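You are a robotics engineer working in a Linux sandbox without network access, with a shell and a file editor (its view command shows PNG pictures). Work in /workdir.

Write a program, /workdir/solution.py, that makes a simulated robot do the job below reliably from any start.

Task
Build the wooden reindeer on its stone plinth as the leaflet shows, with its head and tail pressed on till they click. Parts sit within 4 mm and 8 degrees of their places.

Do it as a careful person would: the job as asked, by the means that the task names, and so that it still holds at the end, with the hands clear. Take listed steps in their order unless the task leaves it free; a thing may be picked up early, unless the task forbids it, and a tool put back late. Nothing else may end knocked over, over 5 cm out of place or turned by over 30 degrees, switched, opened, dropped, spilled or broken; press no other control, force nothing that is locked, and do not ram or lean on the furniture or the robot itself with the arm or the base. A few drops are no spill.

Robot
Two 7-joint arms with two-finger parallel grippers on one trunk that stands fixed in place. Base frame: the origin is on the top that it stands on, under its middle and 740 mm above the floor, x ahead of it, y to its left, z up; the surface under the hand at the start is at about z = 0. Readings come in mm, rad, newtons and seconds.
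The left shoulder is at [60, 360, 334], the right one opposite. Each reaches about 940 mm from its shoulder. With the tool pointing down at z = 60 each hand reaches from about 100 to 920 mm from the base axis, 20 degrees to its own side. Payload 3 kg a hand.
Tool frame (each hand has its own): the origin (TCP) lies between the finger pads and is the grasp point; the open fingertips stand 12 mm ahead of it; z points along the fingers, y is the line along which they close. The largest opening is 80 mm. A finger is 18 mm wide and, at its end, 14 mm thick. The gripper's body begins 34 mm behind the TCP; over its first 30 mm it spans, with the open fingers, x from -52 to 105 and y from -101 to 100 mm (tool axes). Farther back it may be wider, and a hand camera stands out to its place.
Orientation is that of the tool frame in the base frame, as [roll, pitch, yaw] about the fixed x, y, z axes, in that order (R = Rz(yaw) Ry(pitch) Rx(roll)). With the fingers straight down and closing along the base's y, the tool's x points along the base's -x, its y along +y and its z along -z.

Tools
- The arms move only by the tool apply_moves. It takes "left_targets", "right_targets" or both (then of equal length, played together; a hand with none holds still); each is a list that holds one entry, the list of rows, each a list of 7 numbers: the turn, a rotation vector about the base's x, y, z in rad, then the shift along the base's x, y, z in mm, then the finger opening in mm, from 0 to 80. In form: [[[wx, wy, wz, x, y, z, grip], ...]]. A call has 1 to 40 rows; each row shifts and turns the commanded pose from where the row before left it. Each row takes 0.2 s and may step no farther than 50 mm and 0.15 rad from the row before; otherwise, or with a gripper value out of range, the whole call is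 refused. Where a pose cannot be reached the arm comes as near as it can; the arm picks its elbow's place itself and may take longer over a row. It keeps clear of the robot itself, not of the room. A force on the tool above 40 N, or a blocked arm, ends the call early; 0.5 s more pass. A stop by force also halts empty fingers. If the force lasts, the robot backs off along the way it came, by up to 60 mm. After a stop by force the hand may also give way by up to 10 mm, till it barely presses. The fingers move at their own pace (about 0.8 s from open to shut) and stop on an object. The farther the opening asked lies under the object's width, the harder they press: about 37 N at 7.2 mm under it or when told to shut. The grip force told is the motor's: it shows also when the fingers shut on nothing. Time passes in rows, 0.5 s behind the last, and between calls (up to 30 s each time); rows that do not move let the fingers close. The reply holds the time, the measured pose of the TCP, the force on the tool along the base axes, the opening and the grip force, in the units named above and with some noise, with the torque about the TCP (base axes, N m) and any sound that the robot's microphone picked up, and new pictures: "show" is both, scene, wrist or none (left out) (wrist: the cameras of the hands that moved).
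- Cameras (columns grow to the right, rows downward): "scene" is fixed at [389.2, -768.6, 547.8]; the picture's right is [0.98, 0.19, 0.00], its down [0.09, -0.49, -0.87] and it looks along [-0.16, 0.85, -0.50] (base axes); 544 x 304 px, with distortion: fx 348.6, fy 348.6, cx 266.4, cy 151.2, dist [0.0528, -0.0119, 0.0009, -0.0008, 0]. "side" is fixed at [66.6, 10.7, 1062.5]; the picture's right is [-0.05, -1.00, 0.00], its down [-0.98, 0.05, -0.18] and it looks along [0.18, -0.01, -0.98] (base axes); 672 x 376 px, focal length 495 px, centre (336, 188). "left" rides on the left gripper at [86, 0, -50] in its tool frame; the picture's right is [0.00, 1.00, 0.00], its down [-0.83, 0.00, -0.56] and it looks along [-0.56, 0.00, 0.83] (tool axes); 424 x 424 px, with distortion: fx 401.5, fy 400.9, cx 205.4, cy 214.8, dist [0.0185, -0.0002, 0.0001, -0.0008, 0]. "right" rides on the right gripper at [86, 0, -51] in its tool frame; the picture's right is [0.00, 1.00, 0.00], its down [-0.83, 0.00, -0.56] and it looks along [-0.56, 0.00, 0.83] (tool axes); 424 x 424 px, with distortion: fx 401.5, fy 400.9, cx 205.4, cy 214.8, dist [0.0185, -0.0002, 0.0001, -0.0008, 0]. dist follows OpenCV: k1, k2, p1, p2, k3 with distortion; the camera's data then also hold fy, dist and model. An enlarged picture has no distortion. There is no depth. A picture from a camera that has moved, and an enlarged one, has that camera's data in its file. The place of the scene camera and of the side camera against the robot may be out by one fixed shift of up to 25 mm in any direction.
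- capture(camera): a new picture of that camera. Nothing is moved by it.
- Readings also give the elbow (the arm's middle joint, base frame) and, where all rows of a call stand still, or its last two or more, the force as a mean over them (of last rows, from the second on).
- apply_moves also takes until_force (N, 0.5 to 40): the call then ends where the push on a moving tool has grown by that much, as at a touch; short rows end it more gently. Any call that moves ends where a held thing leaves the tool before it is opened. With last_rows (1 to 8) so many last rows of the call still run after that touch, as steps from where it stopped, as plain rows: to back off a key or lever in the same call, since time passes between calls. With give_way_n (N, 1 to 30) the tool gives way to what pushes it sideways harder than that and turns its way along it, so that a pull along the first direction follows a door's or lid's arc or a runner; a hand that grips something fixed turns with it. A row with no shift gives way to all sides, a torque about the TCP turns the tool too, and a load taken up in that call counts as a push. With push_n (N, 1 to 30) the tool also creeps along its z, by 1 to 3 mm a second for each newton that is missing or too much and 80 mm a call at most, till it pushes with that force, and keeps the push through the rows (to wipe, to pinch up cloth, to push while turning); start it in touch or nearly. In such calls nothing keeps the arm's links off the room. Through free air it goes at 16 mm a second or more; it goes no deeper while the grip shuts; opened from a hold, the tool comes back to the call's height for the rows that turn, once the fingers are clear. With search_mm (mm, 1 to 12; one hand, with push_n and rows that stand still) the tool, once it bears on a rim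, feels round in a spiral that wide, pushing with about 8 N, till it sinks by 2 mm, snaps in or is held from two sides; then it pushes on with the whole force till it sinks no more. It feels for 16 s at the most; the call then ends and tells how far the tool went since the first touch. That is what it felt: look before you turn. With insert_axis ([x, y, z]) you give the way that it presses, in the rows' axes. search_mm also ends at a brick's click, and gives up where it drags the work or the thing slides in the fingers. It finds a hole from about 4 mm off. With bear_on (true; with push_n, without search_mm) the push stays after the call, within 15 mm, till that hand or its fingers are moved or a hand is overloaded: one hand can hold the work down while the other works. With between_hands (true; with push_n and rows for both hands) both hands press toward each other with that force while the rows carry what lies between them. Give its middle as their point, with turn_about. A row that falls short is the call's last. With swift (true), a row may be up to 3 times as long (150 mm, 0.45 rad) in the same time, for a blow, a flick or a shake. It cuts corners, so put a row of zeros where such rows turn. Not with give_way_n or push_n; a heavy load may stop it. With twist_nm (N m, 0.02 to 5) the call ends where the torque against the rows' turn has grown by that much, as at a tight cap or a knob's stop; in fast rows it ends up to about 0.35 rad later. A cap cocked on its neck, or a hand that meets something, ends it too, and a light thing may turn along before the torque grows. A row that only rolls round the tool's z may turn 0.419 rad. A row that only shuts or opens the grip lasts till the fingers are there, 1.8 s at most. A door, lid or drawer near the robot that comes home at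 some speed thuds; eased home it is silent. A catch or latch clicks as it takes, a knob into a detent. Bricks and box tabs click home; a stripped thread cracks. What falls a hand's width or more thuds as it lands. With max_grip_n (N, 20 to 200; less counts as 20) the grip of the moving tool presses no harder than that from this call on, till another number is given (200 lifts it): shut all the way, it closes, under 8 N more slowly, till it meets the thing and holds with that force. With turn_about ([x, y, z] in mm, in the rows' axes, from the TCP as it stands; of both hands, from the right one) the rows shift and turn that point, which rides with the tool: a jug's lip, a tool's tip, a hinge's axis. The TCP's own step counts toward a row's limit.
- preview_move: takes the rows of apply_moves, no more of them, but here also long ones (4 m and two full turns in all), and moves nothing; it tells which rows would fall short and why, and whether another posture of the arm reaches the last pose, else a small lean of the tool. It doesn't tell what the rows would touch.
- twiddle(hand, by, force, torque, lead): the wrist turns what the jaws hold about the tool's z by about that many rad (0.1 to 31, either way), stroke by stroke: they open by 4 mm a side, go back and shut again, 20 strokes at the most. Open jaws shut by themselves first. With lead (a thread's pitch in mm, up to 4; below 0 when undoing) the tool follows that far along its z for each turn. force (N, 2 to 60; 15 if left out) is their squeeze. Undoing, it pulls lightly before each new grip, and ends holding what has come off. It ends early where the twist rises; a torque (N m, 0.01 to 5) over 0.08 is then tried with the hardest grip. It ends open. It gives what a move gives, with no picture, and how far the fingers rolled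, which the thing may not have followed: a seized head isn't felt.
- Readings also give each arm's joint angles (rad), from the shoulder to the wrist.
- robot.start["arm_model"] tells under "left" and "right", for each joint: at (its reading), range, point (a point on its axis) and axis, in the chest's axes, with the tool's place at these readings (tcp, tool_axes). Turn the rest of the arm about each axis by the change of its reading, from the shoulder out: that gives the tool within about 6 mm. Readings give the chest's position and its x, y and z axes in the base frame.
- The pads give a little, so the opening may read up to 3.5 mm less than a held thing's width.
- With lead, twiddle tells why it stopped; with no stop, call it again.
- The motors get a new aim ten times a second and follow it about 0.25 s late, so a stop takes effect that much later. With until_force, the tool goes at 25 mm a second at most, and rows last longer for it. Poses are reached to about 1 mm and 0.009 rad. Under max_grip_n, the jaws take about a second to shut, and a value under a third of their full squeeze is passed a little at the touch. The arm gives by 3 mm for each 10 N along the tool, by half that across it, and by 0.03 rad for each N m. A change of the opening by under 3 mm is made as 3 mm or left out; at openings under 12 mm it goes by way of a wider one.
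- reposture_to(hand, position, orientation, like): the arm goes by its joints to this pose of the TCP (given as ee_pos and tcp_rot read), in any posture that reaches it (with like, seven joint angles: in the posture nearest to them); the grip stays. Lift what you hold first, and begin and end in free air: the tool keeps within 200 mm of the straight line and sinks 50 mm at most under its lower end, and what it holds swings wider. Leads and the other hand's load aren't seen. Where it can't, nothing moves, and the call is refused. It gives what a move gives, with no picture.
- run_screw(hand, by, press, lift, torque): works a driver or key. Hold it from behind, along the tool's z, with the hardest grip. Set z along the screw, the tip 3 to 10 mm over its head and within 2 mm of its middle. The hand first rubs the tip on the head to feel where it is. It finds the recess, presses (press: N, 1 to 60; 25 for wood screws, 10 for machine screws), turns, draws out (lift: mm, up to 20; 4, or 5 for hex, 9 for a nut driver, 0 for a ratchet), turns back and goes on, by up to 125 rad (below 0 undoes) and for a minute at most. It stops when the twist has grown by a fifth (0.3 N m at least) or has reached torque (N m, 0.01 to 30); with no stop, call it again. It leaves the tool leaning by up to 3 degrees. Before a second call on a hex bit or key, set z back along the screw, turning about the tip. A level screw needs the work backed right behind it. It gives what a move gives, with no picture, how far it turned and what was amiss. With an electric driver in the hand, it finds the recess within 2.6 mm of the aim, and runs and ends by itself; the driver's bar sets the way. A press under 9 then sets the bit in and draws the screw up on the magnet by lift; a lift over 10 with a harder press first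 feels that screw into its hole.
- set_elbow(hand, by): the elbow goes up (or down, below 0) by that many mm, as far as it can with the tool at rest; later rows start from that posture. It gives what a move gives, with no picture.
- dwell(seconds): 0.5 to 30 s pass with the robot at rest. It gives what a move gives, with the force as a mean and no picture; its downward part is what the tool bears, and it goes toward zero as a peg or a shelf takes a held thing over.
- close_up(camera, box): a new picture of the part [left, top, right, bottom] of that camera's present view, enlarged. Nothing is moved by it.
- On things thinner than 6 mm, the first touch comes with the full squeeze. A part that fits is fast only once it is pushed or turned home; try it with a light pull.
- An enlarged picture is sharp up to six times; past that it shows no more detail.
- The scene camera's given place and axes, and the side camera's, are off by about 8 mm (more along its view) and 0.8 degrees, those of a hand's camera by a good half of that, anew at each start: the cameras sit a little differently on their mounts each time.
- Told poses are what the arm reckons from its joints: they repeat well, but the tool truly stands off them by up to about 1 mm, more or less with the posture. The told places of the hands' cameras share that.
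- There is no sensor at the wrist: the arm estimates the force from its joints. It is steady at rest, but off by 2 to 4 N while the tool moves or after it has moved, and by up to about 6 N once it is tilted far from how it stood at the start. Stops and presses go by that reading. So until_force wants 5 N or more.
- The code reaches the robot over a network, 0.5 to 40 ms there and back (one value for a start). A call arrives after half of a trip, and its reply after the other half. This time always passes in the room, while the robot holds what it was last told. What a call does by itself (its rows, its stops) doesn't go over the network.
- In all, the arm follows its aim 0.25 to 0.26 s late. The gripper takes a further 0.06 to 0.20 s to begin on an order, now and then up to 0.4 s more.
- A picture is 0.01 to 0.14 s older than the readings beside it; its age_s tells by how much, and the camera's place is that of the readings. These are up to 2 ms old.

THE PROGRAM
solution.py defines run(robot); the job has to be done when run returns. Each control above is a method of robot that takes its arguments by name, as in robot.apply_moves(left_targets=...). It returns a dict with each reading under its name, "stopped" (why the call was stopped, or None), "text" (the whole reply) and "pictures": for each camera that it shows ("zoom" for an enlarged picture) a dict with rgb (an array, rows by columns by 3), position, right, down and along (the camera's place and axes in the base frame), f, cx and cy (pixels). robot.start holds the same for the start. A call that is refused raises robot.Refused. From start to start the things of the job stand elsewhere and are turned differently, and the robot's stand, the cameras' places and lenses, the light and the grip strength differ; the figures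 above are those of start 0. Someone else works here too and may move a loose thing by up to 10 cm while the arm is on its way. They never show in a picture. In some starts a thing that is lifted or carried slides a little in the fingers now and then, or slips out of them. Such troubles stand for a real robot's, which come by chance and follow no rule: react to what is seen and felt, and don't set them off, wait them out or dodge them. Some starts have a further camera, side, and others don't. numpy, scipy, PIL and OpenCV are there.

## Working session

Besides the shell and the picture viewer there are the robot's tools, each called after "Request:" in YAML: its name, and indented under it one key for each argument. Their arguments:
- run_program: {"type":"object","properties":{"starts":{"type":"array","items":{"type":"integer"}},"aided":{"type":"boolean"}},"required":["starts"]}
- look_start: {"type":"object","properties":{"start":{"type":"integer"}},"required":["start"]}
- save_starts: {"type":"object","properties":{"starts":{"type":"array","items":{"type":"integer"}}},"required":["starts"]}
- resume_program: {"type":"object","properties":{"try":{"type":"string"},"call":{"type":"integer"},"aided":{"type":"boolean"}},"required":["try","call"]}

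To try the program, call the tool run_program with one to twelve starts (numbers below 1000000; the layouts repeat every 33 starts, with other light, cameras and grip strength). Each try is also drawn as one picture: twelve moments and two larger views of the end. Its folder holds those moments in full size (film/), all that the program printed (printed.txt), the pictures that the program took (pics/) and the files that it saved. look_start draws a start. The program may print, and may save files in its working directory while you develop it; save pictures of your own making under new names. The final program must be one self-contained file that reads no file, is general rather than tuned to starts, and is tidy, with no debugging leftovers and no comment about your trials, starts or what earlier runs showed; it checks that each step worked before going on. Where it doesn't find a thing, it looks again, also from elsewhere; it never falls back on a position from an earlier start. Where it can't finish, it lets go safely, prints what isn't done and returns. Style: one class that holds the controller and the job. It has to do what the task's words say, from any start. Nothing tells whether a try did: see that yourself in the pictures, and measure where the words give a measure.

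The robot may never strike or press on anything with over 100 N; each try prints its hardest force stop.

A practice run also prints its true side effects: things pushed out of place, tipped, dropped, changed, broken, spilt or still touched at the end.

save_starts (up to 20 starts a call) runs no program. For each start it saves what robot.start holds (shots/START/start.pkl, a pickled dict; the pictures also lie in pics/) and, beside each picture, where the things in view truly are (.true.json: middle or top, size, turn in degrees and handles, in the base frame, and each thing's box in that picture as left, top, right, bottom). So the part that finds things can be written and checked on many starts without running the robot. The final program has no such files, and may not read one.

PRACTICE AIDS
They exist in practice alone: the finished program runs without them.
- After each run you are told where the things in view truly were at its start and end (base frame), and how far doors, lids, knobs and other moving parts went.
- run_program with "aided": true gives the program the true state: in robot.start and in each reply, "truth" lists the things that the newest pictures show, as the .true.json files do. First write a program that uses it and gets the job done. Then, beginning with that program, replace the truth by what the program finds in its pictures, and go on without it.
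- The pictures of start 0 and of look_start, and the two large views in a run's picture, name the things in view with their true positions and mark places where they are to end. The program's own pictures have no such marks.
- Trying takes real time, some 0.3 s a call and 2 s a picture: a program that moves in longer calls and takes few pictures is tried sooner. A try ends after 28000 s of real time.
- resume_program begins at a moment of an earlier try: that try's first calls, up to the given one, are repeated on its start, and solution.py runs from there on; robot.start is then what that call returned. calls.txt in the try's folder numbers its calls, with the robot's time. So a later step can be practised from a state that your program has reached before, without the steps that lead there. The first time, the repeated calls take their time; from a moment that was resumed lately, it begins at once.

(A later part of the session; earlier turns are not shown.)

```bash
cd /workdir && sed -n 420,731p dev/d_job.py
```

```text
        tools = frame(-(axes @ carry(grip, thing.model.centre)) * [1, 1, 0] + np.outer(heights, Z), axes)
        tools = shifted(tools, self.free_spots(thing)[:, None, None]).reshape(-1, 4, 4)
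        self.make_way(hand)
        room = self.hand_room(hand, tools, self.obstacles()[1:] + self.feet())
        costs = np.where(room > 12, np.resize(costs, len(tools)), np.inf)
        if self.holding(hand) and self.go_to_best(hand, shifted(tools, LIFT * Z), costs, sink=LIFT):
            self.lay_down(hand)

    def clear_hand(self, hand):
        """Empty a hand after a step went wrong; False if it can't. A part that has left it is expected below it."""
        if self.load[hand] and self.holding(hand):
            self.move(hand, shifted(self.aim[hand], 40 * Z), 6)
            self.put_away(hand)
        if self.load[hand] and not self.holding(hand):
            self.loose.append(fallen(self.held(hand)))
            self.load[hand] = None
            self.move(hand, shifted(self.aim[hand], 30 * Z), 10)
        return self.load[hand] is None

    # ------------------------------------------------------------ fitting a part

    def goal_of(self, kind, plan):
        """The free seat next to the planned one, turned as the plan has it."""
        return min(self.seats(kind) @ plan.twin,
                   key=lambda goal: np.linalg.norm(twist_between(goal, plan.goal) * [100, 100, 100, 1, 1, 1]))

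    def carry_over(self, hand, goal, plan):
        """Carry the held part to where it hovers over a goal. False if it doesn't get there."""
        tool = goal @ inverse(self.load[hand].grip)
        self.make_way(hand)
        joints, cost = self.postures(hand, course(tool[None], [plan.height]), self.obstacles() + self.robot_obstacles(hand),
                                     12, plan.place_joints[0])
        if np.isfinite(cost[0]) and self.travel(hand, joints[0, 2], shifted(tool, plan.height * Z)):
            plan.place_joints = joints[0]
            if self.holding(hand) and self.in_reach(hand, tool):
                return True
        if self.holding(hand):
            self.misses.append((hand, tool))
        return False

    def watch(self, hand, plan, earlier=()):
        """Bring the other hand's camera to where it sees the held part meet its seat."""
        thing = self.held(hand)
        part, goal = PARTS[thing.kind], self.goal_of(thing.kind, plan)
        hover = shifted(goal, (part.depth + 9) * Z)
        entries = carry(goal @ inverse(plan.twin), part.tips) + (part.depth + 1) * Z
        points = np.vstack([entries + offset for offset in (4 * X, -4 * X, 4 * Y, -4 * Y, 6 * Z)])
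        blinds = blinds_of(self.built + self.loose + [self.sheet]) + [
            (thing.model, hover, -0.2), (hand_shape(round(self.gap(hand)), True), hover @ inverse(self.load[hand].grip), 3)]
        obstacles = self.obstacles() + self.robot_obstacles(OTHER[hand], np.vstack([self.joints(hand), plan.place_joints]))
        return self.look(OTHER[hand], points, 25, [200, 260, 330, 420], earlier, blinds, obstacles, self.tool(hand)[:3, 1])

    def stands_still(self, camera):
        """Whether a camera sees what is built where it was. If not, it looks for the plinth from above."""
        view, things = self.snap(camera), [copy.copy(thing) for thing in self.built]
        fit([view], [], (3, 2, 1.2, 0.7), things)
        if max(agreement([view], thing, without(things, thing)) for thing in things) > 0.55:
            return True
        self.follow_plinth(self.views_of(camera, [middle(self.built[0])], 62, 430, 900))
        return False

    def close_view(self, camera, thing, goal):
        """A picture that spans a part and its seat."""
        points = np.vstack([carry(pose, thing.model.corners) for pose in (thing.pose, goal)])
        return self.snap(camera, (points.min(0) + points.max(0)) / 2, np.linalg.norm(np.ptp(points, axis=0)) + 25)

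    def note_parent(self, thing):
        """Take over where a fit of a part has found what that part goes onto."""
        self.offset = parent_of(thing.kind, thing.joined).pose @ inverse(parent_of(thing.kind, self.built).pose)

    def measure(self, hand, views, slack, least):
        """Fit the held part and what it goes onto to views. Returns how well the part matches, or 0 if less than asked."""
        thing = self.held(hand)
        thing.slack = slack
        best = best_fit(views, [moved(thing, slip) for slip in (SLIPS if slack is HELD else SLIPS[:1])], self.built)
        if best.match < least:
            return 0
        self.note_parent(best)
        self.load[hand].grip = inverse(self.tool(hand)) @ best.pose
        return best.match

    def align(self, hand, plan, height):
        """Hold the part over its seat, at a height above where they meet. False if the arm doesn't get there."""
        kind, grip = self.held(hand).kind, self.load[hand].grip
        tip = carry(grip @ inverse(plan.twin), np.mean(PARTS[kind].tips, 0))
        goal = shifted(self.goal_of(kind, plan), (PARTS[kind].depth + height) * Z)
        return self.settle(hand, goal @ inverse(grip), tip, 0.3 if height < 5 else 1.5) and self.holding(hand)

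    def both_views(self, hand, plan):
        """Pictures of the held part and its seat: the other hand's, and the holding hand's."""
        thing = self.held(hand)
        return [self.close_view(camera, thing, self.goal_of(thing.kind, plan)) for camera in (OTHER[hand], hand)]

    def line_up(self, hand, plan, least):
        """Bring the held part to just above its seat, by the pictures of both hands. False if it isn't seen well."""
        if not self.align(hand, plan, 26):
            return False
        views = self.both_views(hand, plan)
        if self.measure(hand, views, HELD, least):
            self.align(hand, plan, 9)
            views = self.both_views(hand, plan)
        if self.holding(hand) and self.watch(hand, plan, views[:1]):
            views.append(self.close_view(OTHER[hand], self.held(hand), self.goal_of(self.held(hand).kind, plan)))
        match = self.holding(hand) and self.measure(hand, views, HELD, least)
        return bool(match and self.align(hand, plan, 2)
                    and self.measure(hand, self.both_views(hand, plan), FIRM, match - 0.14) and self.align(hand, plan, 1.2))

    def shortfall(self, hand, plan):
        """How far the held part stands above its seat."""
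        thing = self.held(hand)
        return thing.pose[2, 3] - self.goal_of(thing.kind, plan)[2, 3]

    def press(self, hand, length):
        """Push down in short steps till something clicks, the push is firm or a length is used up; then ease off."""
        rest, floor = self.force(hand)[2], self.tool(hand)[2, 3] - length
        for _ in range(20):
            push = self.force(hand)[2] - rest
            if self.clicked or push > 31 or self.tool(hand)[2, 3] < floor or self.lower(hand, 2, max(5, 36 - push), 1):
                break
        self.move(hand, self.tool(hand))

    def slide_home(self, hand, plan, feel):
        """Slide the lined-up part onto its seat; if it bears on the rim, maybe feel for the way in. True if it is in."""
        part = PARTS[self.held(hand).kind]
        self.lower(hand, part.depth + 5, 7, 1)
        if feel and self.holding(hand) and self.shortfall(hand, plan) > part.depth - 3:
            self.move(hand, self.aim[hand], still=2, push_n=9, search_mm=3, insert_axis=[0, 0, -1])
            self.aim[hand] = self.tool(hand)
        if not self.holding(hand) or self.shortfall(hand, plan) > part.depth - 3:
            return False
        if part.clicks:
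            self.press(hand, self.shortfall(hand, plan) + 4)
        elif self.shortfall(hand, plan) > 1.5:
            self.lower(hand, self.shortfall(hand, plan) + 5, 14, 0.7)
        return part.clicks or self.shortfall(hand, plan) < 3

    def insert(self, hand, plan):
        """Carry the held part over its seat, line it up and slide it home. False if that didn't work."""
        kind, self.clicked = self.held(hand).kind, False
        for _ in range(2):
            if not (self.carry_over(hand, self.goal_of(kind, plan), plan) and self.watch(hand, plan)):
                return False
            if self.stands_still(OTHER[hand]):
                break
        return any(self.holding(hand) and self.line_up(hand, plan, 0.54 - 0.03 * attempt)
                   and self.slide_home(hand, plan, attempt > 0) for attempt in range(4))

    def seen_on_seat(self, kind, seat):
        """The part as the cameras see it on or just above a seat, from where they are or else from elsewhere; or None."""
        starts = on_seat(kind, seat)
        best = best_fit([self.close_view(hand, starts[0], shifted(seat, 10 * Z)) for hand in HANDS], starts, self.built)
        if best.match < 0.55:
            self.loose.append(starts[0])
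            hand = self.handiest(seat[:3, 3], 400)[0]
            self.make_way(hand)
            points = carry(seat, MODELS[kind].corners[::4])
            views = self.views_of(hand, points, 35, 250, 2 * MODELS[kind].radius + 70, self.built)
            best = best_fit(views, starts, self.built)
            self.loose.pop()
        if best.match < 0.5:
            return None
        self.note_parent(best)
        return make_thing(kind, best.pose)

    def touch(self, point, stroke, obstacles):
        """Set a hand's shut fingertips on a point, with room to make a stroke from there. Returns the hand, or None."""
        slants = np.array([-40, -20, 0, 20, 40])
        tips = [[(-slant / 6, y, 12.3) for y in (-11, -7, 7, 11)] for slant in slants]
        tools = (frame(point, downward(range(0, 360, 30), slants))[:, :, None] @ inverse(frame(tips))).reshape(-1, 4, 4)
        room = np.minimum.reduce([np.minimum(finger_room(at, 0, obstacles), palm_room(at, obstacles))
                                  for at in (tools, shifted(tools, stroke / 2), shifted(tools, stroke))])
        lead = point - carry(tools, [0, 0, 12.3])
        costs = (angle(tools[:, :3, 2], -Z) / 12) ** 2 + 8 / np.maximum(room, 1) \
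            + np.linalg.norm(lead - 7 * unit(stroke), axis=1) / 4
        for hand in self.handiest(point, 520) if room.max() > 1.5 else ():
            self.make_way(hand)
            self.jaws(hand, 0)
            if self.go_to_best(hand, shifted(tools, 30 * Z), np.where(room > 1.5, costs, np.inf), sink=30):
                self.lower(hand, 34, 6, 1.2)
                return hand
        return None

    def thumb(self, thing):
        """Press a part home with the shut fingertips."""
        self.loose.append(thing)
        hand = self.touch(carry(thing.pose, [0, 0, thing.model.corners[:, 2].max()]), -10 * Z, self.obstacles(thing))
        if hand:
            self.press(hand, PARTS[thing.kind].depth + 3)
            self.move(hand, shifted(self.aim[hand], APPROACH * Z), 6)
        self.loose.pop()

    def drag(self, thing):
        """Draw a cramped part toward free room, with the fingertips on its top. False if they can't get there."""
        points, obstacles = carry(thing.pose, thing.model.skin), self.obstacles(thing) + self.feet()
        depths = points[:, 2].max() - points[:, 2]
        tops = [points[depths < 0.7].mean(0), *self.random.permutation(points[depths < 3])[:8]]
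        ways = turn(Z, ROUND) @ X
        room = sum(distance(points + length * ways[:, None], 0.0, obstacles[1:], 100) for length in (10, 25, 50))
        for stroke, top in itertools.product(30 * ways[np.argsort(-room)[:3]], tops):
            hand = self.touch(top, stroke, obstacles)
            if hand:
                self.move(hand, shifted(self.aim[hand], -1.2 * Z))
                self.move(hand, shifted(self.aim[hand], stroke), 2, until_force=14)
                self.move(hand, shifted(self.aim[hand], APPROACH * Z), 6)
                thing.pose = shifted(thing.pose, stroke / 2)
                return True
        return False

    def confirm(self, released, plan):
        """See that a part that has left the hand sits on its seat, and press it on if it has still to click.

        False if it doesn't sit there; it is then listed as loose.
        """
        kind, part = released.kind, PARTS[released.kind]
        seat = self.goal_of(kind, plan) @ inverse(plan.twin)
        thing = self.seen_on_seat(kind, seat) if np.linalg.norm((released.pose - seat)[:2, 3]) < 40 else None
        if thing is None:
            self.loose.append(fallen(released))
            return False
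        seat = self.goal_of(kind, plan) @ inverse(plan.twin)
        error = twist_between(seat, thing.pose)
        turned_by = np.degrees(np.linalg.norm(error[:2] if len(part.twins) > 2 else error[:3]))
        if turned_by < 7 and np.linalg.norm(error[3:5]) < 3:
            for _ in range(2 * part.clicks):
                if not self.clicked:
                    self.thumb(thing)
                    thing.pose, error[5] = shifted(thing.pose, -error[5] * Z), 0
            if error[5] < 3:
                self.built.append(make_thing(kind, inverse(self.offset) @ seat @ frame(axes=spin(error[2] * Z))))
                return True
        self.loose.append(thing)
        return False

    def lay_aside(self, thing, plan):
        """Take a part to the place on the table that a plan has for it."""
        if self.pick(thing, plan) and self.carry_over(plan.hand, plan.goal, plan):
            self.lay_down(plan.hand)

    def clear_away(self, thing):
        """Take a part that is in the way to a free spot. False if there is no plan for that."""
        for downs in (PARTS[thing.kind].lays, [-thing.pose[2, :3]]) if self.inspect(thing) else ():
            plan = self.plan(thing, self.free_rests(thing, downs), False, False)
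            if plan:
                self.lay_aside(thing, plan)
                return True
        return False

    def make_room(self, thing):
        """Help a part that can't be taken to its seat: pinch it and lay it elsewhere, clear its way, or drag it clear."""
        plan = None if pegged(thing) else self.pinch_plan(thing)
        if plan:
            return self.pick(thing, plan) and self.put_away(plan.hand)
        blocker = self.blocker(thing)
        return (blocker and self.clear_away(blocker) or not pegged(thing) and self.drag(thing)
                or any(self.clear_away(other) for other in without(self.neighbours(thing), blocker)))

    def fit_part(self, kind):
        """One attempt to bring a part of this kind to its seat, or nearer to it. True if it sits there afterwards."""
        self.offset, thing = np.eye(4), self.locate(kind)
        if thing is None:
            return False
        plan = self.best_plan(thing)
        if plan is None:
            self.make_room(thing)
        elif not plan.final:
            self.lay_aside(thing, plan)
        elif self.pick(thing, plan) and (self.insert(plan.hand, plan) or not self.holding(plan.hand)):
            return self.confirm(self.let_go(plan.hand), plan)
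        return False

    def attempt(self, kind):
        """Empty the hands and fit a part. If an arm has met something unforeseen, look the table over first."""
        try:
            if not all([self.clear_hand(hand) for hand in HANDS]):
                return False
            if self.bumped:
                self.search()
                self.bumped = False
            return self.fit_part(kind)
        except InterruptedError as error:
            print(f"Stopped: {error}.")
            self.bumped = True
            return False

    def missing(self):
        """The kinds of the parts that are still to be fitted."""
        return ORDER[len(self.built[1:]):]

    def build(self):
        self.rise()
        self.survey()
        for kind in ORDER:
            if not any(self.attempt(kind) for _ in range(ATTEMPTS)):
                raise RuntimeError(f"the {kind} could not be fitted")
            if PARTS[kind].clicks and not self.clicked:
                print(f"The {kind} was pressed on firmly, but no click was heard.")

    def withdraw(self):
        """Lay down whatever is still held, and take both hands out of the way."""
        for step in (self.clear_hand, self.park):
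            for hand in HANDS * 2:
                with contextlib.suppress(InterruptedError, self.robot.Refused):
                    step(hand)


def run(robot):
    builder = ReindeerBuilder(robot)
    try:
        builder.build()
    except Exception as error:
        print(f"Not finished: {error}. Still to be fitted: {', '.join(builder.missing())}.")
    builder.withdraw()
```

```bash
cd /workdir && cat dev/c_motion.py; cat dev/dbg.py; cat dev/sum.py; cat /tmp/t25.py
```

```text
class ReindeerBuilder:
    """Drives the two arms and builds the reindeer with them."""

    def __init__(self, robot):
        self.robot = robot
        self.state = start = robot.start
        self.random = np.random.default_rng(0)
        chest = frame(start["chest position"], np.array(start["chest axes"]).T)
        self.arms = {hand: arm_model(start["arm_model"][hand], chest) for hand in HANDS}
        self.aim = {hand: self.tool(hand) for hand in HANDS}
        self.opening = {hand: float(min(80, start[hand + "_finger_gap"])) for hand in HANDS}
        self.lens = start["pictures"]["left"]
        self.told_mount = {hand: inverse(self.tool(hand)) @ make_view(start["pictures"][hand], hand).told for hand in HANDS}
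        self.mounts = {hand: np.eye(4) for hand in HANDS}
        self.load = {hand: None for hand in HANDS}
        self.tints, self.bounds, self.sheet = {}, None, None
        self.boards, self.loose, self.built = [], [], []
        self.offset = np.eye(4)  # from where the parent of the part in work belongs to where it was last seen
        self.decoys, self.misses = [], []  # finds that were not there, and tool poses that didn't work
        self.clicked = self.bumped = False

    # ------------------------------------------------------------ readings and plain moves

    def tool(self, hand):
        return frame(self.state[hand + "_ee_pos"], Rotation.from_euler("xyz", self.state[hand + "_tcp_rot"]).as_matrix())

    def joints(self, hand):
        return np.array(self.state[hand + "_joint angles"])

    def gap(self, hand):
        return self.state[hand + "_finger_gap"]

    def force(self, hand):
        return np.array(self.state[hand + "_contact_force"])

    def holding(self, hand):
        """Whether the fingers press on something."""
        return self.state[hand + "_grip_force"] > 5 and self.gap(hand) > 2

    def rows(self, hand, goal, step):
        twist = twist_between(self.aim[hand], goal)
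        count = max(1, int(np.ceil(max(np.linalg.norm(twist[3:]) / step, np.linalg.norm(twist[:3]) / (0.004 * step)))))
        return [[*map(float, twist / min(count, 36)), self.opening[hand]]] * min(count, 36)

    def move(self, hand, goal, step=20.0, still=0, **options):
        """Go straight to a pose, then rest for some rows. False if the move was stopped."""
        start = self.aim[hand]
        rows = self.rows(hand, goal, step) + [[0, 0, 0, 0, 0, 0, self.opening[hand]]] * still
        self.state = self.robot.apply_moves(**{hand + "_targets": [rows]}, **options)
        self.clicked |= any(sound in str(self.state.get("heard")) for sound in ("snap", "click"))
        self.aim[hand] = goal
        short_by = np.linalg.norm(twist_between(goal, self.tool(hand))[3:])
        if self.state["stopped"] or (short_by > 5 and np.linalg.norm(self.force(hand)) < 5):
            twist, got = twist_between(start, goal), self.tool(hand)[:3, 3] - start[:3, 3]
            share = got @ twist[3:] / max(twist[3:] @ twist[3:], 1e-6)
            on_line = nudged(start, np.clip(share, 0, 1) * twist, start[:3, 3])
            off = np.linalg.norm(on_line[:3, 3] - self.tool(hand)[:3, 3])
            self.aim[hand] = on_line if off < 2.5 else self.tool(hand)
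            return False
        return True

    def jaws(self, hand, opening):
        self.opening[hand] = float(np.clip(opening, 0, 80))
        self.move(hand, self.aim[hand])

    def in_reach(self, hand, *goals):
        """Whether the arm's own controller can follow straight lines through these poses."""
        rows = [[*map(float, twist_between(a, b) / 4), self.opening[hand]]
                for a, b in zip((self.aim[hand],) + goals, goals) for _ in range(4)]
        return "fall short" not in self.robot.preview_move(**{hand + "_targets": [rows]})["text"]

    # ------------------------------------------------------------ free space

    def obstacles(self, *skip):
        """The table, the walls, the camera post, and all things but those to be skipped."""
        room = self.bounds or Record(far=650, left=545, right=-900)
        result = [slab([-900, -1500, -500], [1500, 1500, 0]), slab([room.far - 8, -1500, 0], [1500, 1500, 1500]),
                  slab([-900, room.left - 8, 0], [1500, 1500, 1500]), slab([-900, -1500, 0], [1500, room.right - 60, 160]),
                  slab([-70, -50, 0], [50, 50, 60]), slab([-90, -30, 50], [90, 30, 115]),
                  slab([-200, -25, 0], [15, 25, 1500]), slab([-250, -150, 780], [120, 150, 1500])]
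        if self.bounds is None:
            return result + [slab([0, -900, 0], [900, 900, 130]), slab([500, -900, 0], [900, 900, 270])]
        for things, swell in (([self.sheet], 3), (self.boards + self.built, 0), (self.loose, 2)):
            result += [box for thing in things if not any(thing is other for other in skip) for box in boxes_of(thing, swell)]
        return result

    def feet(self, leave=0.0):
        """The columns of both arms, as far round them as the arms' controller keeps clear, less some leave."""
        return [(frame(arm.points[0] * [1, 1, 0] + centre), np.array(half), swell - leave) for arm in self.arms.values()
                for centre, half, swell in (([0, 0, 120], [0, 0, 80], 101.5), ([-80, 0, 45], [0, 0, 0], 104))]

    def robot_obstacles(self, hand, other_joints=None):
        """Both arms' feet and the other arm with its load, as obstacles."""
        other = OTHER[hand]
        tool, centres, radii = link_balls(self.arms[other], np.atleast_2d(
            self.joints(other) if other_joints is None else other_joints))
        result = [(frame(c), np.zeros(3), r + 20) for row in centres for c, r in zip(row, radii)] + self.feet()
        if self.load[other]:
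            load = self.load[other]
            result += [(at @ load.grip @ pose, half, 0.0) for at in tool for pose, half in load.thing.model.boxes]
        return result

    def hand_room(self, hand, tools, obstacles, cap=40.0):
        """Free space round the gripper at each of these poses."""
        return np.minimum(finger_room(tools, self.gap(hand), obstacles, cap), palm_room(tools, obstacles, cap))

    def arm_room(self, hand, joints, obstacles):
        """Free space round the links from the elbow to the wrist in each posture, and between them and the shoulder."""
        _, centres, radii = link_balls(self.arms[hand], joints)
        links = slice(5, -len(BULK_BALLS))
        own = np.linalg.norm(centres[:, 9:, None] - centres[:, None, :5], axis=3) - radii[9:, None] - radii[:5] - 4
        bent = np.linalg.norm(centres[:, -len(BULK_BALLS):, None] - centres[:, None, 7:11], axis=3) \
            - radii[-len(BULK_BALLS):, None] - radii[7:11] + 8
        outer = distance(centres[:, links], radii[links] + 6, obstacles)
        return np.minimum.reduce([outer, own.min((1, 2)), bent.min((1, 2))])

    def room_for(self, hand, joints, obstacles):
        """For each posture: the free space round the hand with what it holds, that round the arm, and their least height."""
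        tools, centres, radii = link_balls(self.arms[hand], joints)
        room, height = self.hand_room(hand, tools, obstacles), (centres[..., 2] - radii).min(1)
        if self.load[hand]:
            points = carry(tools @ self.load[hand].grip, self.load[hand].thing.model.skin)
            room, height = np.minimum(room, distance(points, 3.0, obstacles)), np.minimum(height, points[..., 2].min(1))
        return np.c_[room, self.arm_room(hand, joints, obstacles), height]

    def postures(self, hand, poses, obstacles, seeds, hint=REST_POSTURE):
        """For each sequence of tool poses, the best postures that run through it, and their cost."""
        arm, (count, length) = self.arms[hand], poses.shape[:2]
        starts = REST_POSTURE + self.random.normal(size=(count, seeds, 7)) * [0.6, 0.4, 0.6, 0.3, 1.1, 0.6, 1.4]
        starts[:, 0], starts[:, 1] = self.joints(hand), hint
        poses, joints = np.repeat(poses, seeds, 0), np.zeros((count * seeds, length, 7))
        live, previous = np.arange(count * seeds), starts.reshape(-1, 7)
        cost = np.zeros(count * seeds)
        for k in range(length):
            if len(live):
                joints[live, k], good = solve(arm, poses[live, k], previous, 10 if k else 30)
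                room = self.arm_room(hand, joints[live, k], obstacles)
                good &= (room > 0) & ((np.abs(joints[live, k] - previous).max(1) < 0.5) | (k == 0))
                edge = np.minimum(joints[live, k] - arm.low, arm.high - joints[live, k])
                cost[live] = np.maximum(cost[live], (((joints[live, k] - REST_POSTURE) * JOINT_COSTS) ** 2).sum(1)
                                        + 1.5 * (1 - room / 40) ** 2 + 20 * (np.maximum(0, 0.35 - edge) ** 2).sum(1))
                cost[live[~good]] = np.inf
                live, previous = live[good], joints[live[good], k]
        cost = cost.reshape(count, seeds)
        best = cost.argmin(1)
        return joints.reshape(count, seeds, length, 7)[np.arange(count), best], cost.min(1)

    # ------------------------------------------------------------ travel

    def passable(self, hand, ends, obstacles, wanted):
        """A test of straight joint moves: do they keep the wanted room and height, or what the ends allow near those?"""
        need = np.maximum(self.room_for(hand, ends, obstacles) - [1.5, 1.5, 4], -10)

        def marks(joints):
            return carry(forward(self.arms[hand], joints)[0], HAND_MARKS)

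        def least(joints):
            moved_by = np.linalg.norm(marks(joints)[:, None] - marks(ends), axis=3).max(2)
            turned_by = np.abs(joints[:, None] - ends).max(2)
            growth = np.stack([(moved_by - 25) / 12, 25 * (turned_by - 0.1), 200 * (turned_by - 0.1)], -1)
            return np.minimum(wanted, (need + np.maximum(0, growth)).min(1))

        def free(a, b):
            result, counts = np.ones(len(a), bool), (np.abs(b - a).max(1) / 0.3).astype(int) + 1
            owner = np.repeat(np.arange(len(a)), counts)
            steps = (b - a)[owner] / counts[owner, None]
            joints = a[owner] + np.concatenate([np.arange(count) + 0.5 for count in counts])[:, None] * steps
            for ample in (np.inf, 36, -np.inf):  # the steps get finer wherever the hand has less room than this
                room = self.room_for(hand, joints, obstacles)
                result[owner[(room < least(joints)).any(1)]] = False
                again = result[owner] & (room[:, 0] < ample)
                if not again.any():
                    break
                owner, joints, steps = (np.repeat(array[again], 5, 0) for array in (owner, joints, steps / 5))
                joints += np.resize(np.arange(-2, 3), len(owner))[:, None] * steps
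            return result
        return free

    def route(self, hand, goal, obstacles, wanted, rounds):
        """Postures that lead to the goal by straight joint moves, found by growing paths from both ends; or None."""
        arm, ends = self.arms[hand], np.array([self.joints(hand), goal])
        free, tools = self.passable(hand, ends, obstacles, wanted), forward(arm, ends)[0]
        trees = [[[end]] for end in ends]
        for spread in np.linspace(0.15, 0.9, rounds):
            first, last = (np.array([path[-1] for path in tree]) for tree in trees)
            behind, ahead = (np.array([path_length(path) for path in tree]) for tree in trees)
            gaps = np.linalg.norm(first[:, None] - last, axis=2)
            order = np.argsort(behind[:, None] + 1.5 * gaps + ahead, axis=None)[:1000]
            order = order[np.sort(self.random.permutation(len(order))[:200])]
            for i, j in (np.unravel_index(order[k:k + 40], gaps.shape) for k in range(0, len(order), 40)):
                for k in np.flatnonzero(free(first[i], last[j])):
                    return shortcut(np.array(trees[0][i[k]] + trees[1][j[k]][::-1]), free)
            lifts = self.random.normal(size=(2, 20, 3)) * 200 * spread + [0, 0, 110]
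            raised = solve(arm, (frame(lifts) @ tools[:, None]).reshape(-1, 4, 4), np.repeat(ends, 20, 0))[0]
            mixed = self.random.dirichlet([0.6] * 3, 50) @ np.vstack([ends, PARKED])
            mixed += self.random.normal(size=(50, 7)) * spread
            vias = np.clip(np.vstack([raised, mixed]), arm.low + 0.2, arm.high - 0.2)
            for tree, nodes in zip(trees, (first, last)):
                near = np.tile(np.linalg.norm(vias[:, None] - nodes, axis=2).argmin(1), 2)
                steps = np.vstack([vias, 0.35 * vias + 0.65 * nodes[near[:len(vias)]]])
                tree += [tree[near[k]] + [steps[k]] for k in np.flatnonzero(free(nodes[near], steps))]
        return None

    def reposture(self, hand, joints, pose=None, splits=3):
        """Go straight to a posture, by halves if the arm refuses; pose is the tool's exact goal. False if it fails."""
        pose = forward(self.arms[hand], joints[None])[0][0] if pose is None else pose
        try:
            self.state = self.robot.reposture_to(hand=hand, position=pose[:3, 3].tolist(), like=joints.tolist(),
                                                 orientation=Rotation.from_matrix(pose[:3, :3]).as_euler("xyz").tolist())
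        except self.robot.Refused:
            return (splits > 0 and self.reposture(hand, (self.joints(hand) + joints) / 2, None, splits - 1)
                    and self.reposture(hand, joints, pose, splits - 1))
        arrived = not self.state["stopped"] and np.linalg.norm(twist_between(pose, self.tool(hand))[3:]) < 4
        self.aim[hand] = pose if arrived else self.tool(hand)
        return arrived

    def travel(self, hand, joints, pose=None):
        """Go through free space to a posture, if possible above all loose parts. False if it can't."""
        obstacles = self.obstacles() + self.robot_obstacles(hand)
        path = (self.route(hand, joints, obstacles, (22, 22, ABOVE_PARTS), 4)
                or self.route(hand, joints, obstacles, (14, 14, 0), 7))
        if path is None:
            return False
        stops = [stop for a, b in zip(path, path[1:])
                 for stop in np.linspace(a, b, int((np.abs(b - a) / [1, 1, 1, 1, 1.3, 1.3, 2.5]).max()) + 2)[1:]]
        for before, stop in zip(path[:1] + stops, stops):
            if not self.reposture(hand, stop, pose if stop is stops[-1] else None):
                if self.state["stopped"] and "left the tool" not in self.state["stopped"]:
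                    self.reposture(hand, before)
                    raise InterruptedError(f"the {hand} arm met something on its way")
                return False
        return True

    def park(self, hand):
        return np.abs(self.joints(hand) - PARKED).max() < 0.2 or self.travel(hand, PARKED)

    def make_way(self, hand):
        """Park the other arm; if this one is in its way, park this one first."""
        if not self.park(OTHER[hand]) and self.park(hand):
            self.park(OTHER[hand])

    # ------------------------------------------------------------ looking
< truncated lines 244-273 >
... hand, tools, costs, obstacles=None, sink=0):
        """Travel to the cheapest of these tool poses that the arm can reach, and sink from by so much. False if none."""
        obstacles, loaded = obstacles or self.obstacles() + self.robot_obstacles(hand), self.holding(hand)
        room = self.hand_room(hand, tools, obstacles)
        costs = np.where(room > (4 if sink else 14), costs + (1 - room / 40), np.inf)
        order, failed = np.argsort(costs)[:min(np.isfinite(costs).sum(), 800)], []
        for chunk in (order[k:k + 160] for k in range(0, len(order), 160)):
            joints, cost = self.postures(hand, shifted(tools[chunk, None], -np.outer(np.unique([0, sink]), Z)), obstacles, 5)
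            good = np.isfinite(cost)
            chunk, joints, cost = chunk[good], joints[good, 0], cost[good] + costs[chunk[good]]
            if good.any():
                change = joints - self.joints(hand)
                way = self.joints(hand) + np.linspace(0.15, 0.85, 6)[:, None, None] * change
                clash = np.maximum(0, -self.room_for(hand, way.reshape(-1, 7), obstacles)[:, :2].min(1))
                cost += 0.3 * np.abs(change).max(1) + clash.reshape(6, -1).mean(0) / 12
            for _ in range(min(3, good.sum())):
                k = np.argmin(cost + sum(8 * np.exp(-((joints - other)[:, :4] ** 2).sum(1)) for other in failed))
                if self.travel(hand, joints[k], tools[chunk[k]]):
                    return True
                failed.append(joints[k])
                if len(failed) == 7 or loaded != self.holding(hand):
                    return False
        return False

    def look(self, hand, points, elevation, ranges, earlier=(), blinds=(), obstacles=None, axis=None):
        """Bring a hand's camera to where it sees points from about an elevation.

        It looks past the blinds, from aside of earlier views and, if an axis is given, partly along that.
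        """
        points = np.atleast_2d(points)
        target = points.mean(0)
        heights, bearings = np.radians([(h, b) for h in (12, 22, 34, 48, 62, 76, 89.9) if abs(h - elevation) < 42
                                        for b in range(0, 360, 20 if h < 70 else 45 if h < 80 else 360)]).T
        directions = np.c_[np.cos(heights) * np.cos(bearings), np.cos(heights) * np.sin(bearings), np.sin(heights)]
        costs = ((np.degrees(heights) - elevation) / 22) ** 2
        for view in earlier:
            costs += 5 * (1 - np.linalg.norm(np.cross(directions, unit(view.pose[:3, 3] - target)), axis=1))
        if axis is not None:
            costs += 6 * np.maximum(0, 0.65 - np.abs(directions @ axis))
        for k, direction in enumerate(directions if blinds else ()):
            eye = target + ranges[0] * direction
            costs[k] += 6 * np.any([hidden(points, eye, *blind) for blind in blinds], 0).mean()
        tools, index = self.view_poses(hand, target, directions, ranges, np.arange(0, 360, 40))
        far = np.linalg.norm(self.camera(hand, tools)[:, :3, 3] - target, axis=1) - ranges[0]
        return self.go_to_best(hand, tools, costs[index] + np.abs(far) / 120, obstacles)


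import time as _time, pickle as _pickle, sys as _sys, traceback as _tb
np.set_printoptions(suppress=True, precision=2, linewidth=200)
_OUT = []
_DIR = '.'
def _p(*a):
    _OUT.append(' '.join(str(x) for x in a))
    open(_DIR + '/trace.txt', 'a').write(_OUT[-1] + '\n')
class Logged:
    def __init__(s, robot):
        s.r = robot; s.start = robot.start; s.Refused = robot.Refused; s.log = [('start', {}, robot.start)]
    def __getattr__(s, name):
        f = getattr(s.r, name)
        def call(**k):
            try: rep = f(**k)
            except s.Refused as e:
                s.log.append((name, k, str(e))); _p('     REFUSED', name, str(e)[:200]); raise
            s.log.append((name, k, rep))
            if rep.get('stopped') and 'as much as was asked' not in rep['stopped']: _p('     STOP', len(s.log) - 1, name, rep['stopped'][:300])
            if name == 'preview_move' and 'short' in rep['text']: _p('     PREVIEW', rep['text'][:300])
            extra = [x for x in rep if x not in ('stopped', 'text', 'time_s', 'pictures', 'truth') and not x.startswith(('left', 'right', 'chest', 'stopped in', 'head pan', 'stops so'))]
            if name in ('apply_moves', 'reposture_to', 'dwell') and extra: _p('     NOTE', len(s.log) - 1, [(x, rep[x]) for x in extra])
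            return rep
        return call
def _pose(p):
    return '%s yaw %.1f tilt %.1f' % (p[:3, 3].round(1), np.degrees(np.arctan2(p[1, 0], p[0, 0])), angle(p[:3, 2], Z))
def _draw(views, things, name):
    ims = []
    views = [copy.copy(v) for v in views]; things = [copy.copy(t) for t in things]
    if views and len(things) > 1: fit(views, [], (3, 2, 1.2, .7), [copy.copy(t) for t in things])
    for view in views:
        im = np.ascontiguousarray(view.rgb[..., ::-1])
        for t in things:
            for u in outline(view, t.model, t.pose, [(o.model, o.pose, -.2) for o in things if o is not t]).pixels:
                cv2.circle(im, tuple(np.round(u * 16).astype(int)), 5, (255, 255, 0), -1, cv2.LINE_AA, 4)
        ims.append(im)
    if ims: cv2.imwrite(_DIR + '/' + name + '.jpg', np.hstack(ims))
_LAST = {}
def _keep(name):
    f = globals()[name]
    def g(*a, **k):
        _LAST[name] = f(*a, **k); return _LAST[name]
    globals()[name] = g
for _n in ('recognise', 'best_fit', 'fitted'): _keep(_n)
def _wrap(name, after):
    f = getattr(ReindeerBuilder, name, None)
    if f is None: return
    def g(self, *a, **k):
        t0 = _time.process_time(); n0 = len(self._views)
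        r = f(self, *a, **k)
        text = after(self, r, [v for v in self._views[n0:] if v], *a, **k)
        if text is not None: _p('%d %s:' % (len(self.robot.log) - 1, name), text, '(%.0fs)' % (_time.process_time() - t0) if _time.process_time() - t0 > 3 else '')
        return r
    setattr(ReindeerBuilder, name, g)
ReindeerBuilder._views = []
def _snap(s, r, v, *a, **k):
    s._views.append(r)
    if len(s._views) > 12: s._views[-13] = None
_wrap('snap', _snap)
_wrap('calibrate', lambda s, r, v, p: '%s %s agree %s mounts %s' % (r, _pose(p.pose), np.array([agreement([w], p) for w in v]), [twist_between(np.eye(4), m) * [57.3, 57.3, 57.3, 1, 1, 1] for m in s.mounts.values()]))
_loose = lambda s, r, v, *a, **k: '%s boards %s\n' % (_pose(s.built[0].pose), [_pose(b.pose) for b in s.boards]) + '\n'.join('      %s %s tilt %.0f sc %.2f' % (t.kind, middle(t).round(), angle(t.pose[:3, 2], Z), getattr(t, 'score', 0)) for t in s.loose)
_wrap('survey', _loose); _wrap('search', _loose)
def _insp(s, r, v, t, *a):
    _draw(v[-2:], [t], 'd%03d_inspect_%s' % (len(s.robot.log) - 1, t.kind))
    return '%s %s %s mid %s %s agree [%.2f]' % (r, v[0].hand if v else '', t.kind, middle(t).round(1), _pose(t.pose), getattr(_LAST.get('recognise'), 'score', 0))
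_wrap('inspect', _insp)
_wrap('best_plan', lambda s, r, v, t, *a, **k: 'None' if r is None else '%s%s cost %.1f w %s hold %s slant %.0f %.0f goal %s q %s %s' % ('' if r.final else 'DETOUR ', r.hand, r.cost, r.width, r.hold[:3, 3].round(1), angle((r.start @ r.hold)[:3, 2], -Z), angle((r.goal @ r.hold)[:3, 2], -Z), _pose(r.goal), r.pick_joints[1], r.place_joints[1]))
_wrap('pinch_plan', lambda s, r, v, t: 'None' if r is None else '%s cost %.1f w %.1f hold %s axis %s slant %.0f down %s' % (r.hand, r.cost, r.width, r.hold[:3, 3].round(1), r.hold[:3, 1].round(2), angle(r.lift, Z), -t.pose[2, :3]))
def _pick(s, r, v, t, plan):
    if not r: _draw(v, [t], 'd%03d_pick_%s' % (len(s.robot.log) - 1, t.kind))
    return '%s gap %s force %s shift %s agree %s' % (r, s.gap(plan.hand), s.force(plan.hand), twist_between(plan.start, t.pose, t.model.centre)[3:], '[%.2f]' % _LAST['fitted'].match)
_wrap('pick', _pick)
def _meas(s, r, v, hand, views, slack, least):
    t = s.held(hand); _draw(views, [t] + s.built, 'd%03d_measure_%s' % (len(s.robot.log) - 1, t.kind))
    plan = s._plan; g = s.goal_of(t.kind, plan); tip = carry(inverse(plan.twin), np.mean(PARTS[t.kind].tips, 0))
    d = twist_between(plan.hold, inverse(s.load[hand].grip)) * [57.3, 57.3, 57.3, 1, 1, 1]
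    return '%s agree [%.2f] n %d inhand %s off %s base %s' % (bool(r), _LAST['best_fit'].match, len(views), d.round(1), (twist_between(g, t.pose, tip) * [57.3, 57.3, 57.3, 1, 1, 1]).round(1), (twist_between(np.eye(4), s.offset, g[:3, 3]) * [57.3, 57.3, 57.3, 1, 1, 1]).round(1))
_wrap('measure', _meas)
def _off(s, hand):
    t = s.held(hand); plan = s._plan; tip = carry(inverse(plan.twin), np.mean(PARTS[t.kind].tips, 0))
    return (twist_between(s.goal_of(t.kind, plan), t.pose, tip) * [57.3, 57.3, 57.3, 1, 1, 1]).round(1)
_wrap('align', lambda s, r, v, hand, plan, h: 'h %s off %s' % (h, _off(s, hand)) if h < 2 else None)
_wrap('lower', lambda s, r, v, hand, *a: '%s %s F %s gap %s off %s' % (r, np.round(a, 1), s.force(hand), s.gap(hand), _off(s, hand) if s.load[hand] and getattr(s._plan, 'final', 0) and s.load[hand].thing.kind == ORDER[len(s.built) - 1] else '') if a[0] > 2 else None)
_wrap('watch', lambda s, r, v, hand, plan, *e: None if r else 'FAILED')
_wrap('look', lambda s, r, v, *a, **k: None if r else 'FAILED')
_wrap('route', lambda s, r, v, hand, q, o, w, n: None if w[2] else 'LOW %s %s' % (hand, 'FAILED' if r is None else len(r)))
_wrap('travel', lambda s, r, v, hand, q, *a: None if r else 'FAILED %s %s' % (hand, q))
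_wrap('park', lambda s, r, v, hand: None if r else 'FAILED ' + hand)
def _ss(s, r, v, cam):
    if not r: _draw(v, s.built, 'd%03d_moved' % (len(s.robot.log) - 1))
    return None if r else 'FALSE %s' % _pose(s.built[0].pose)
_wrap('stands_still', _ss)
_wrap('press', lambda s, r, v, hand, l: 'clicked %s %s' % (s.clicked, _off(s, hand) if s.load[hand] else ''))
_wrap('blocker', lambda s, r, v, *a: str(r and r.kind))
_wrap('thumb', lambda s, r, v, *a: 'THUMB')
_wrap('drag', lambda s, r, v, *a: 'DRAG')
_wrap('touch', lambda s, r, v, *a: '%s %s' % (r, _pose(s.tool(r)) if r else ''))
_wrap('put_away', lambda s, r, v, *a: 'PUT AWAY')
_wrap('lay_down', lambda s, r, v, *a: 'laid at %s' % middle(s.loose[-1]).round())
_wrap('carry_over', lambda s, r, v, *a: None if r else 'FAILED')
_wrap('line_up', lambda s, r, v, *a: None if r else 'FAILED')
_wrap('slide_home', lambda s, r, v, *a: None if r else 'FAILED')
def _seen(s, r, v, kind, seat):
    _draw(v, s.built + ([r] if r else []), 'd%03d_seat_%s' % (len(s.robot.log) - 1, kind))
    return '%s agree [%.2f] n %d off %s' % ('NONE' if r is None else 'seen', _LAST['best_fit'].match, len(v), (twist_between(seat, _LAST['best_fit'].pose) * [57.3, 57.3, 57.3, 1, 1, 1]).round(1))
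_wrap('seen_on_seat', _seen)
_pk = ReindeerBuilder.pick
def _pick2(self, thing, plan):
    self._plan = plan; return _pk(self, thing, plan)
ReindeerBuilder.pick = _pick2
def _fp(s, r, v, kind):
    if not r: return '%s FALSE' % kind
    t = s.built[-1]
    par = next(b for b in s.built if b.kind == PARTS[kind].parent)
    return 'DONE %s mid %s rel %s t=%.0f\n' % (kind, middle(t).round(1), _pose(inverse(par.pose) @ t.pose), s.state['time_s'])
_wrap('fit_part', _fp)
SABOTAGE = 0.0
_rp = ReindeerBuilder.reposture
def _rp2(self, hand, joints, pose=None, splits=3):
    if SABOTAGE and self.load[hand] and self.holding(hand) and self.load[hand].thing.kind not in self.__dict__.setdefault('_dropped', []) \
            and _RNG.random() < SABOTAGE:
        self._dropped.append(self.load[hand].thing.kind)
        _rp(self, hand, self.joints(hand) + _RNG.random() * (joints - self.joints(hand)))
        if self.holding(hand):
            _p('     SABOTAGE', self.load[hand].thing.kind, middle(self.held(hand)).round())
            self.jaws(hand, self.gap(hand) + 8); self.robot.dwell(seconds=1.0); self.jaws(hand, 0)
        self.state = dict(self.state, stopped='the held thing left the tool')
        return False
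    return _rp(self, hand, joints, pose, splits)
ReindeerBuilder.reposture = _rp2
def run(robot):
    global _RNG
    _RNG = np.random.default_rng(int(robot.start['pictures']['left']['rgb'].sum()))
    robot = Logged(robot); t0 = _time.time()
    try:
        b = ReindeerBuilder(robot)
        try: b.build()
        finally: b.withdraw()
    except Exception:
        _p(_tb.format_exc()[-1500:]); print('ENDED BY', _tb.format_exc()[-200:])
    finally:
        _p('real %.0f cpu %.0f mem %d' % (_time.time() - t0, _time.process_time(), __import__('resource').getrusage(0).ru_maxrss >> 10))
        open(_DIR + '/trace.txt', 'w').write('\n'.join(_OUT))
        if _DIR == '.': _pickle.dump(robot.log, open('log.pkl', 'wb'))
import sys,re,glob
for pat in sys.argv[1:]:
  for d in sorted(glob.glob('/workdir/runs/'+pat+'*')):
    print('==',d.split('/')[-1]); skip=False
    for l in open(d+'/trace.txt').read().split('\n'):
        m=re.match(r'(\d+) (\w+): (.*)',l)
        if not m:
            if re.search('SABOT|STOP|REFUSED|PREVIEW|Error|real|thud|crack',l): print(l.strip()[:150].replace('; the commanded pose is now the measured one',''))
            continue
        n,k,t=m.groups(); nums=lambda key:[float(x) for x in re.search(key+r' \[([^\]]*)\]',t).group(1).split()]
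        show=False
        if k=='calibrate': show=t.startswith('False') or min(nums('agree'))<.55
        elif k=='inspect': show=t.startswith('False') or min(nums('agree') or [0])<.58
        elif k=='best_plan': show=t.startswith(('None','DETOUR')) or float(re.search(r'cost (\S+)',t).group(1))>6; t=t.split(' goal')[0]
        elif k=='pick': show=t.startswith('False') or min(nums('agree'))<.5 or max(map(abs,nums('shift')))>3
        elif k=='measure':
            h=nums('inhand'); show=t.startswith('False') or min(nums('agree'))<.63 or (max(map(abs,h[3:]))>4 or max(map(abs,h[:3]))>7) and not skip
            skip=skip or show; t=re.sub(r' base \[[^\]]*\]','',t)
        elif k=='align': show=max(map(abs,nums('off')[3:5]))>.6
        elif k=='lower': show=False
        elif k=='press': show='True' not in t
        elif k=='seen_on_seat': show=t.startswith('NONE') or min(nums('agree'))<.63 or max(map(abs,nums('off')[3:]))>1.3 or max(map(abs,nums('off')[:2]))>4.5
        elif k=='fit_part': show='FALSE' in t; skip=False
        elif k=='survey': show=False
        else: show=True
        if show: print(n,k,re.sub(r'\s+',' ',t)[:170])
from cases import *
import json
np.set_printoptions(suppress=True,precision=1,linewidth=220)
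for f in sorted(glob.glob('/tmp/ov_*.pkl')):
    run=f[8:-4]; vs=[view_of(v) for v in pickle.load(open(f,'rb'))]
    tints={h:table_tint([v for v in vs if v.hand==h]) for h in HANDS}
    room=find_room(vs,tints); t0=time.time(); sh=find_sheet(vs,tints,room); s=int(run.split('start')[1])
    tr=[t for g in glob.glob('/workdir/shots/%d/pics/*.true.json'%(s%33)) for t in json.load(open(g))['things'] if 'leaflet' in t['name']][0]
    print(run,'err',carry(sh.pose,[97,0,0])[:2]-tr['centre'][:2],round(np.degrees(np.arctan2(sh.pose[1,0],sh.pose[0,0]))-tr['yaw']-90,1),'match %.2f'%sh.match,'%.1fs'%(time.time()-t0),room.far-tr['centre'][0])
```

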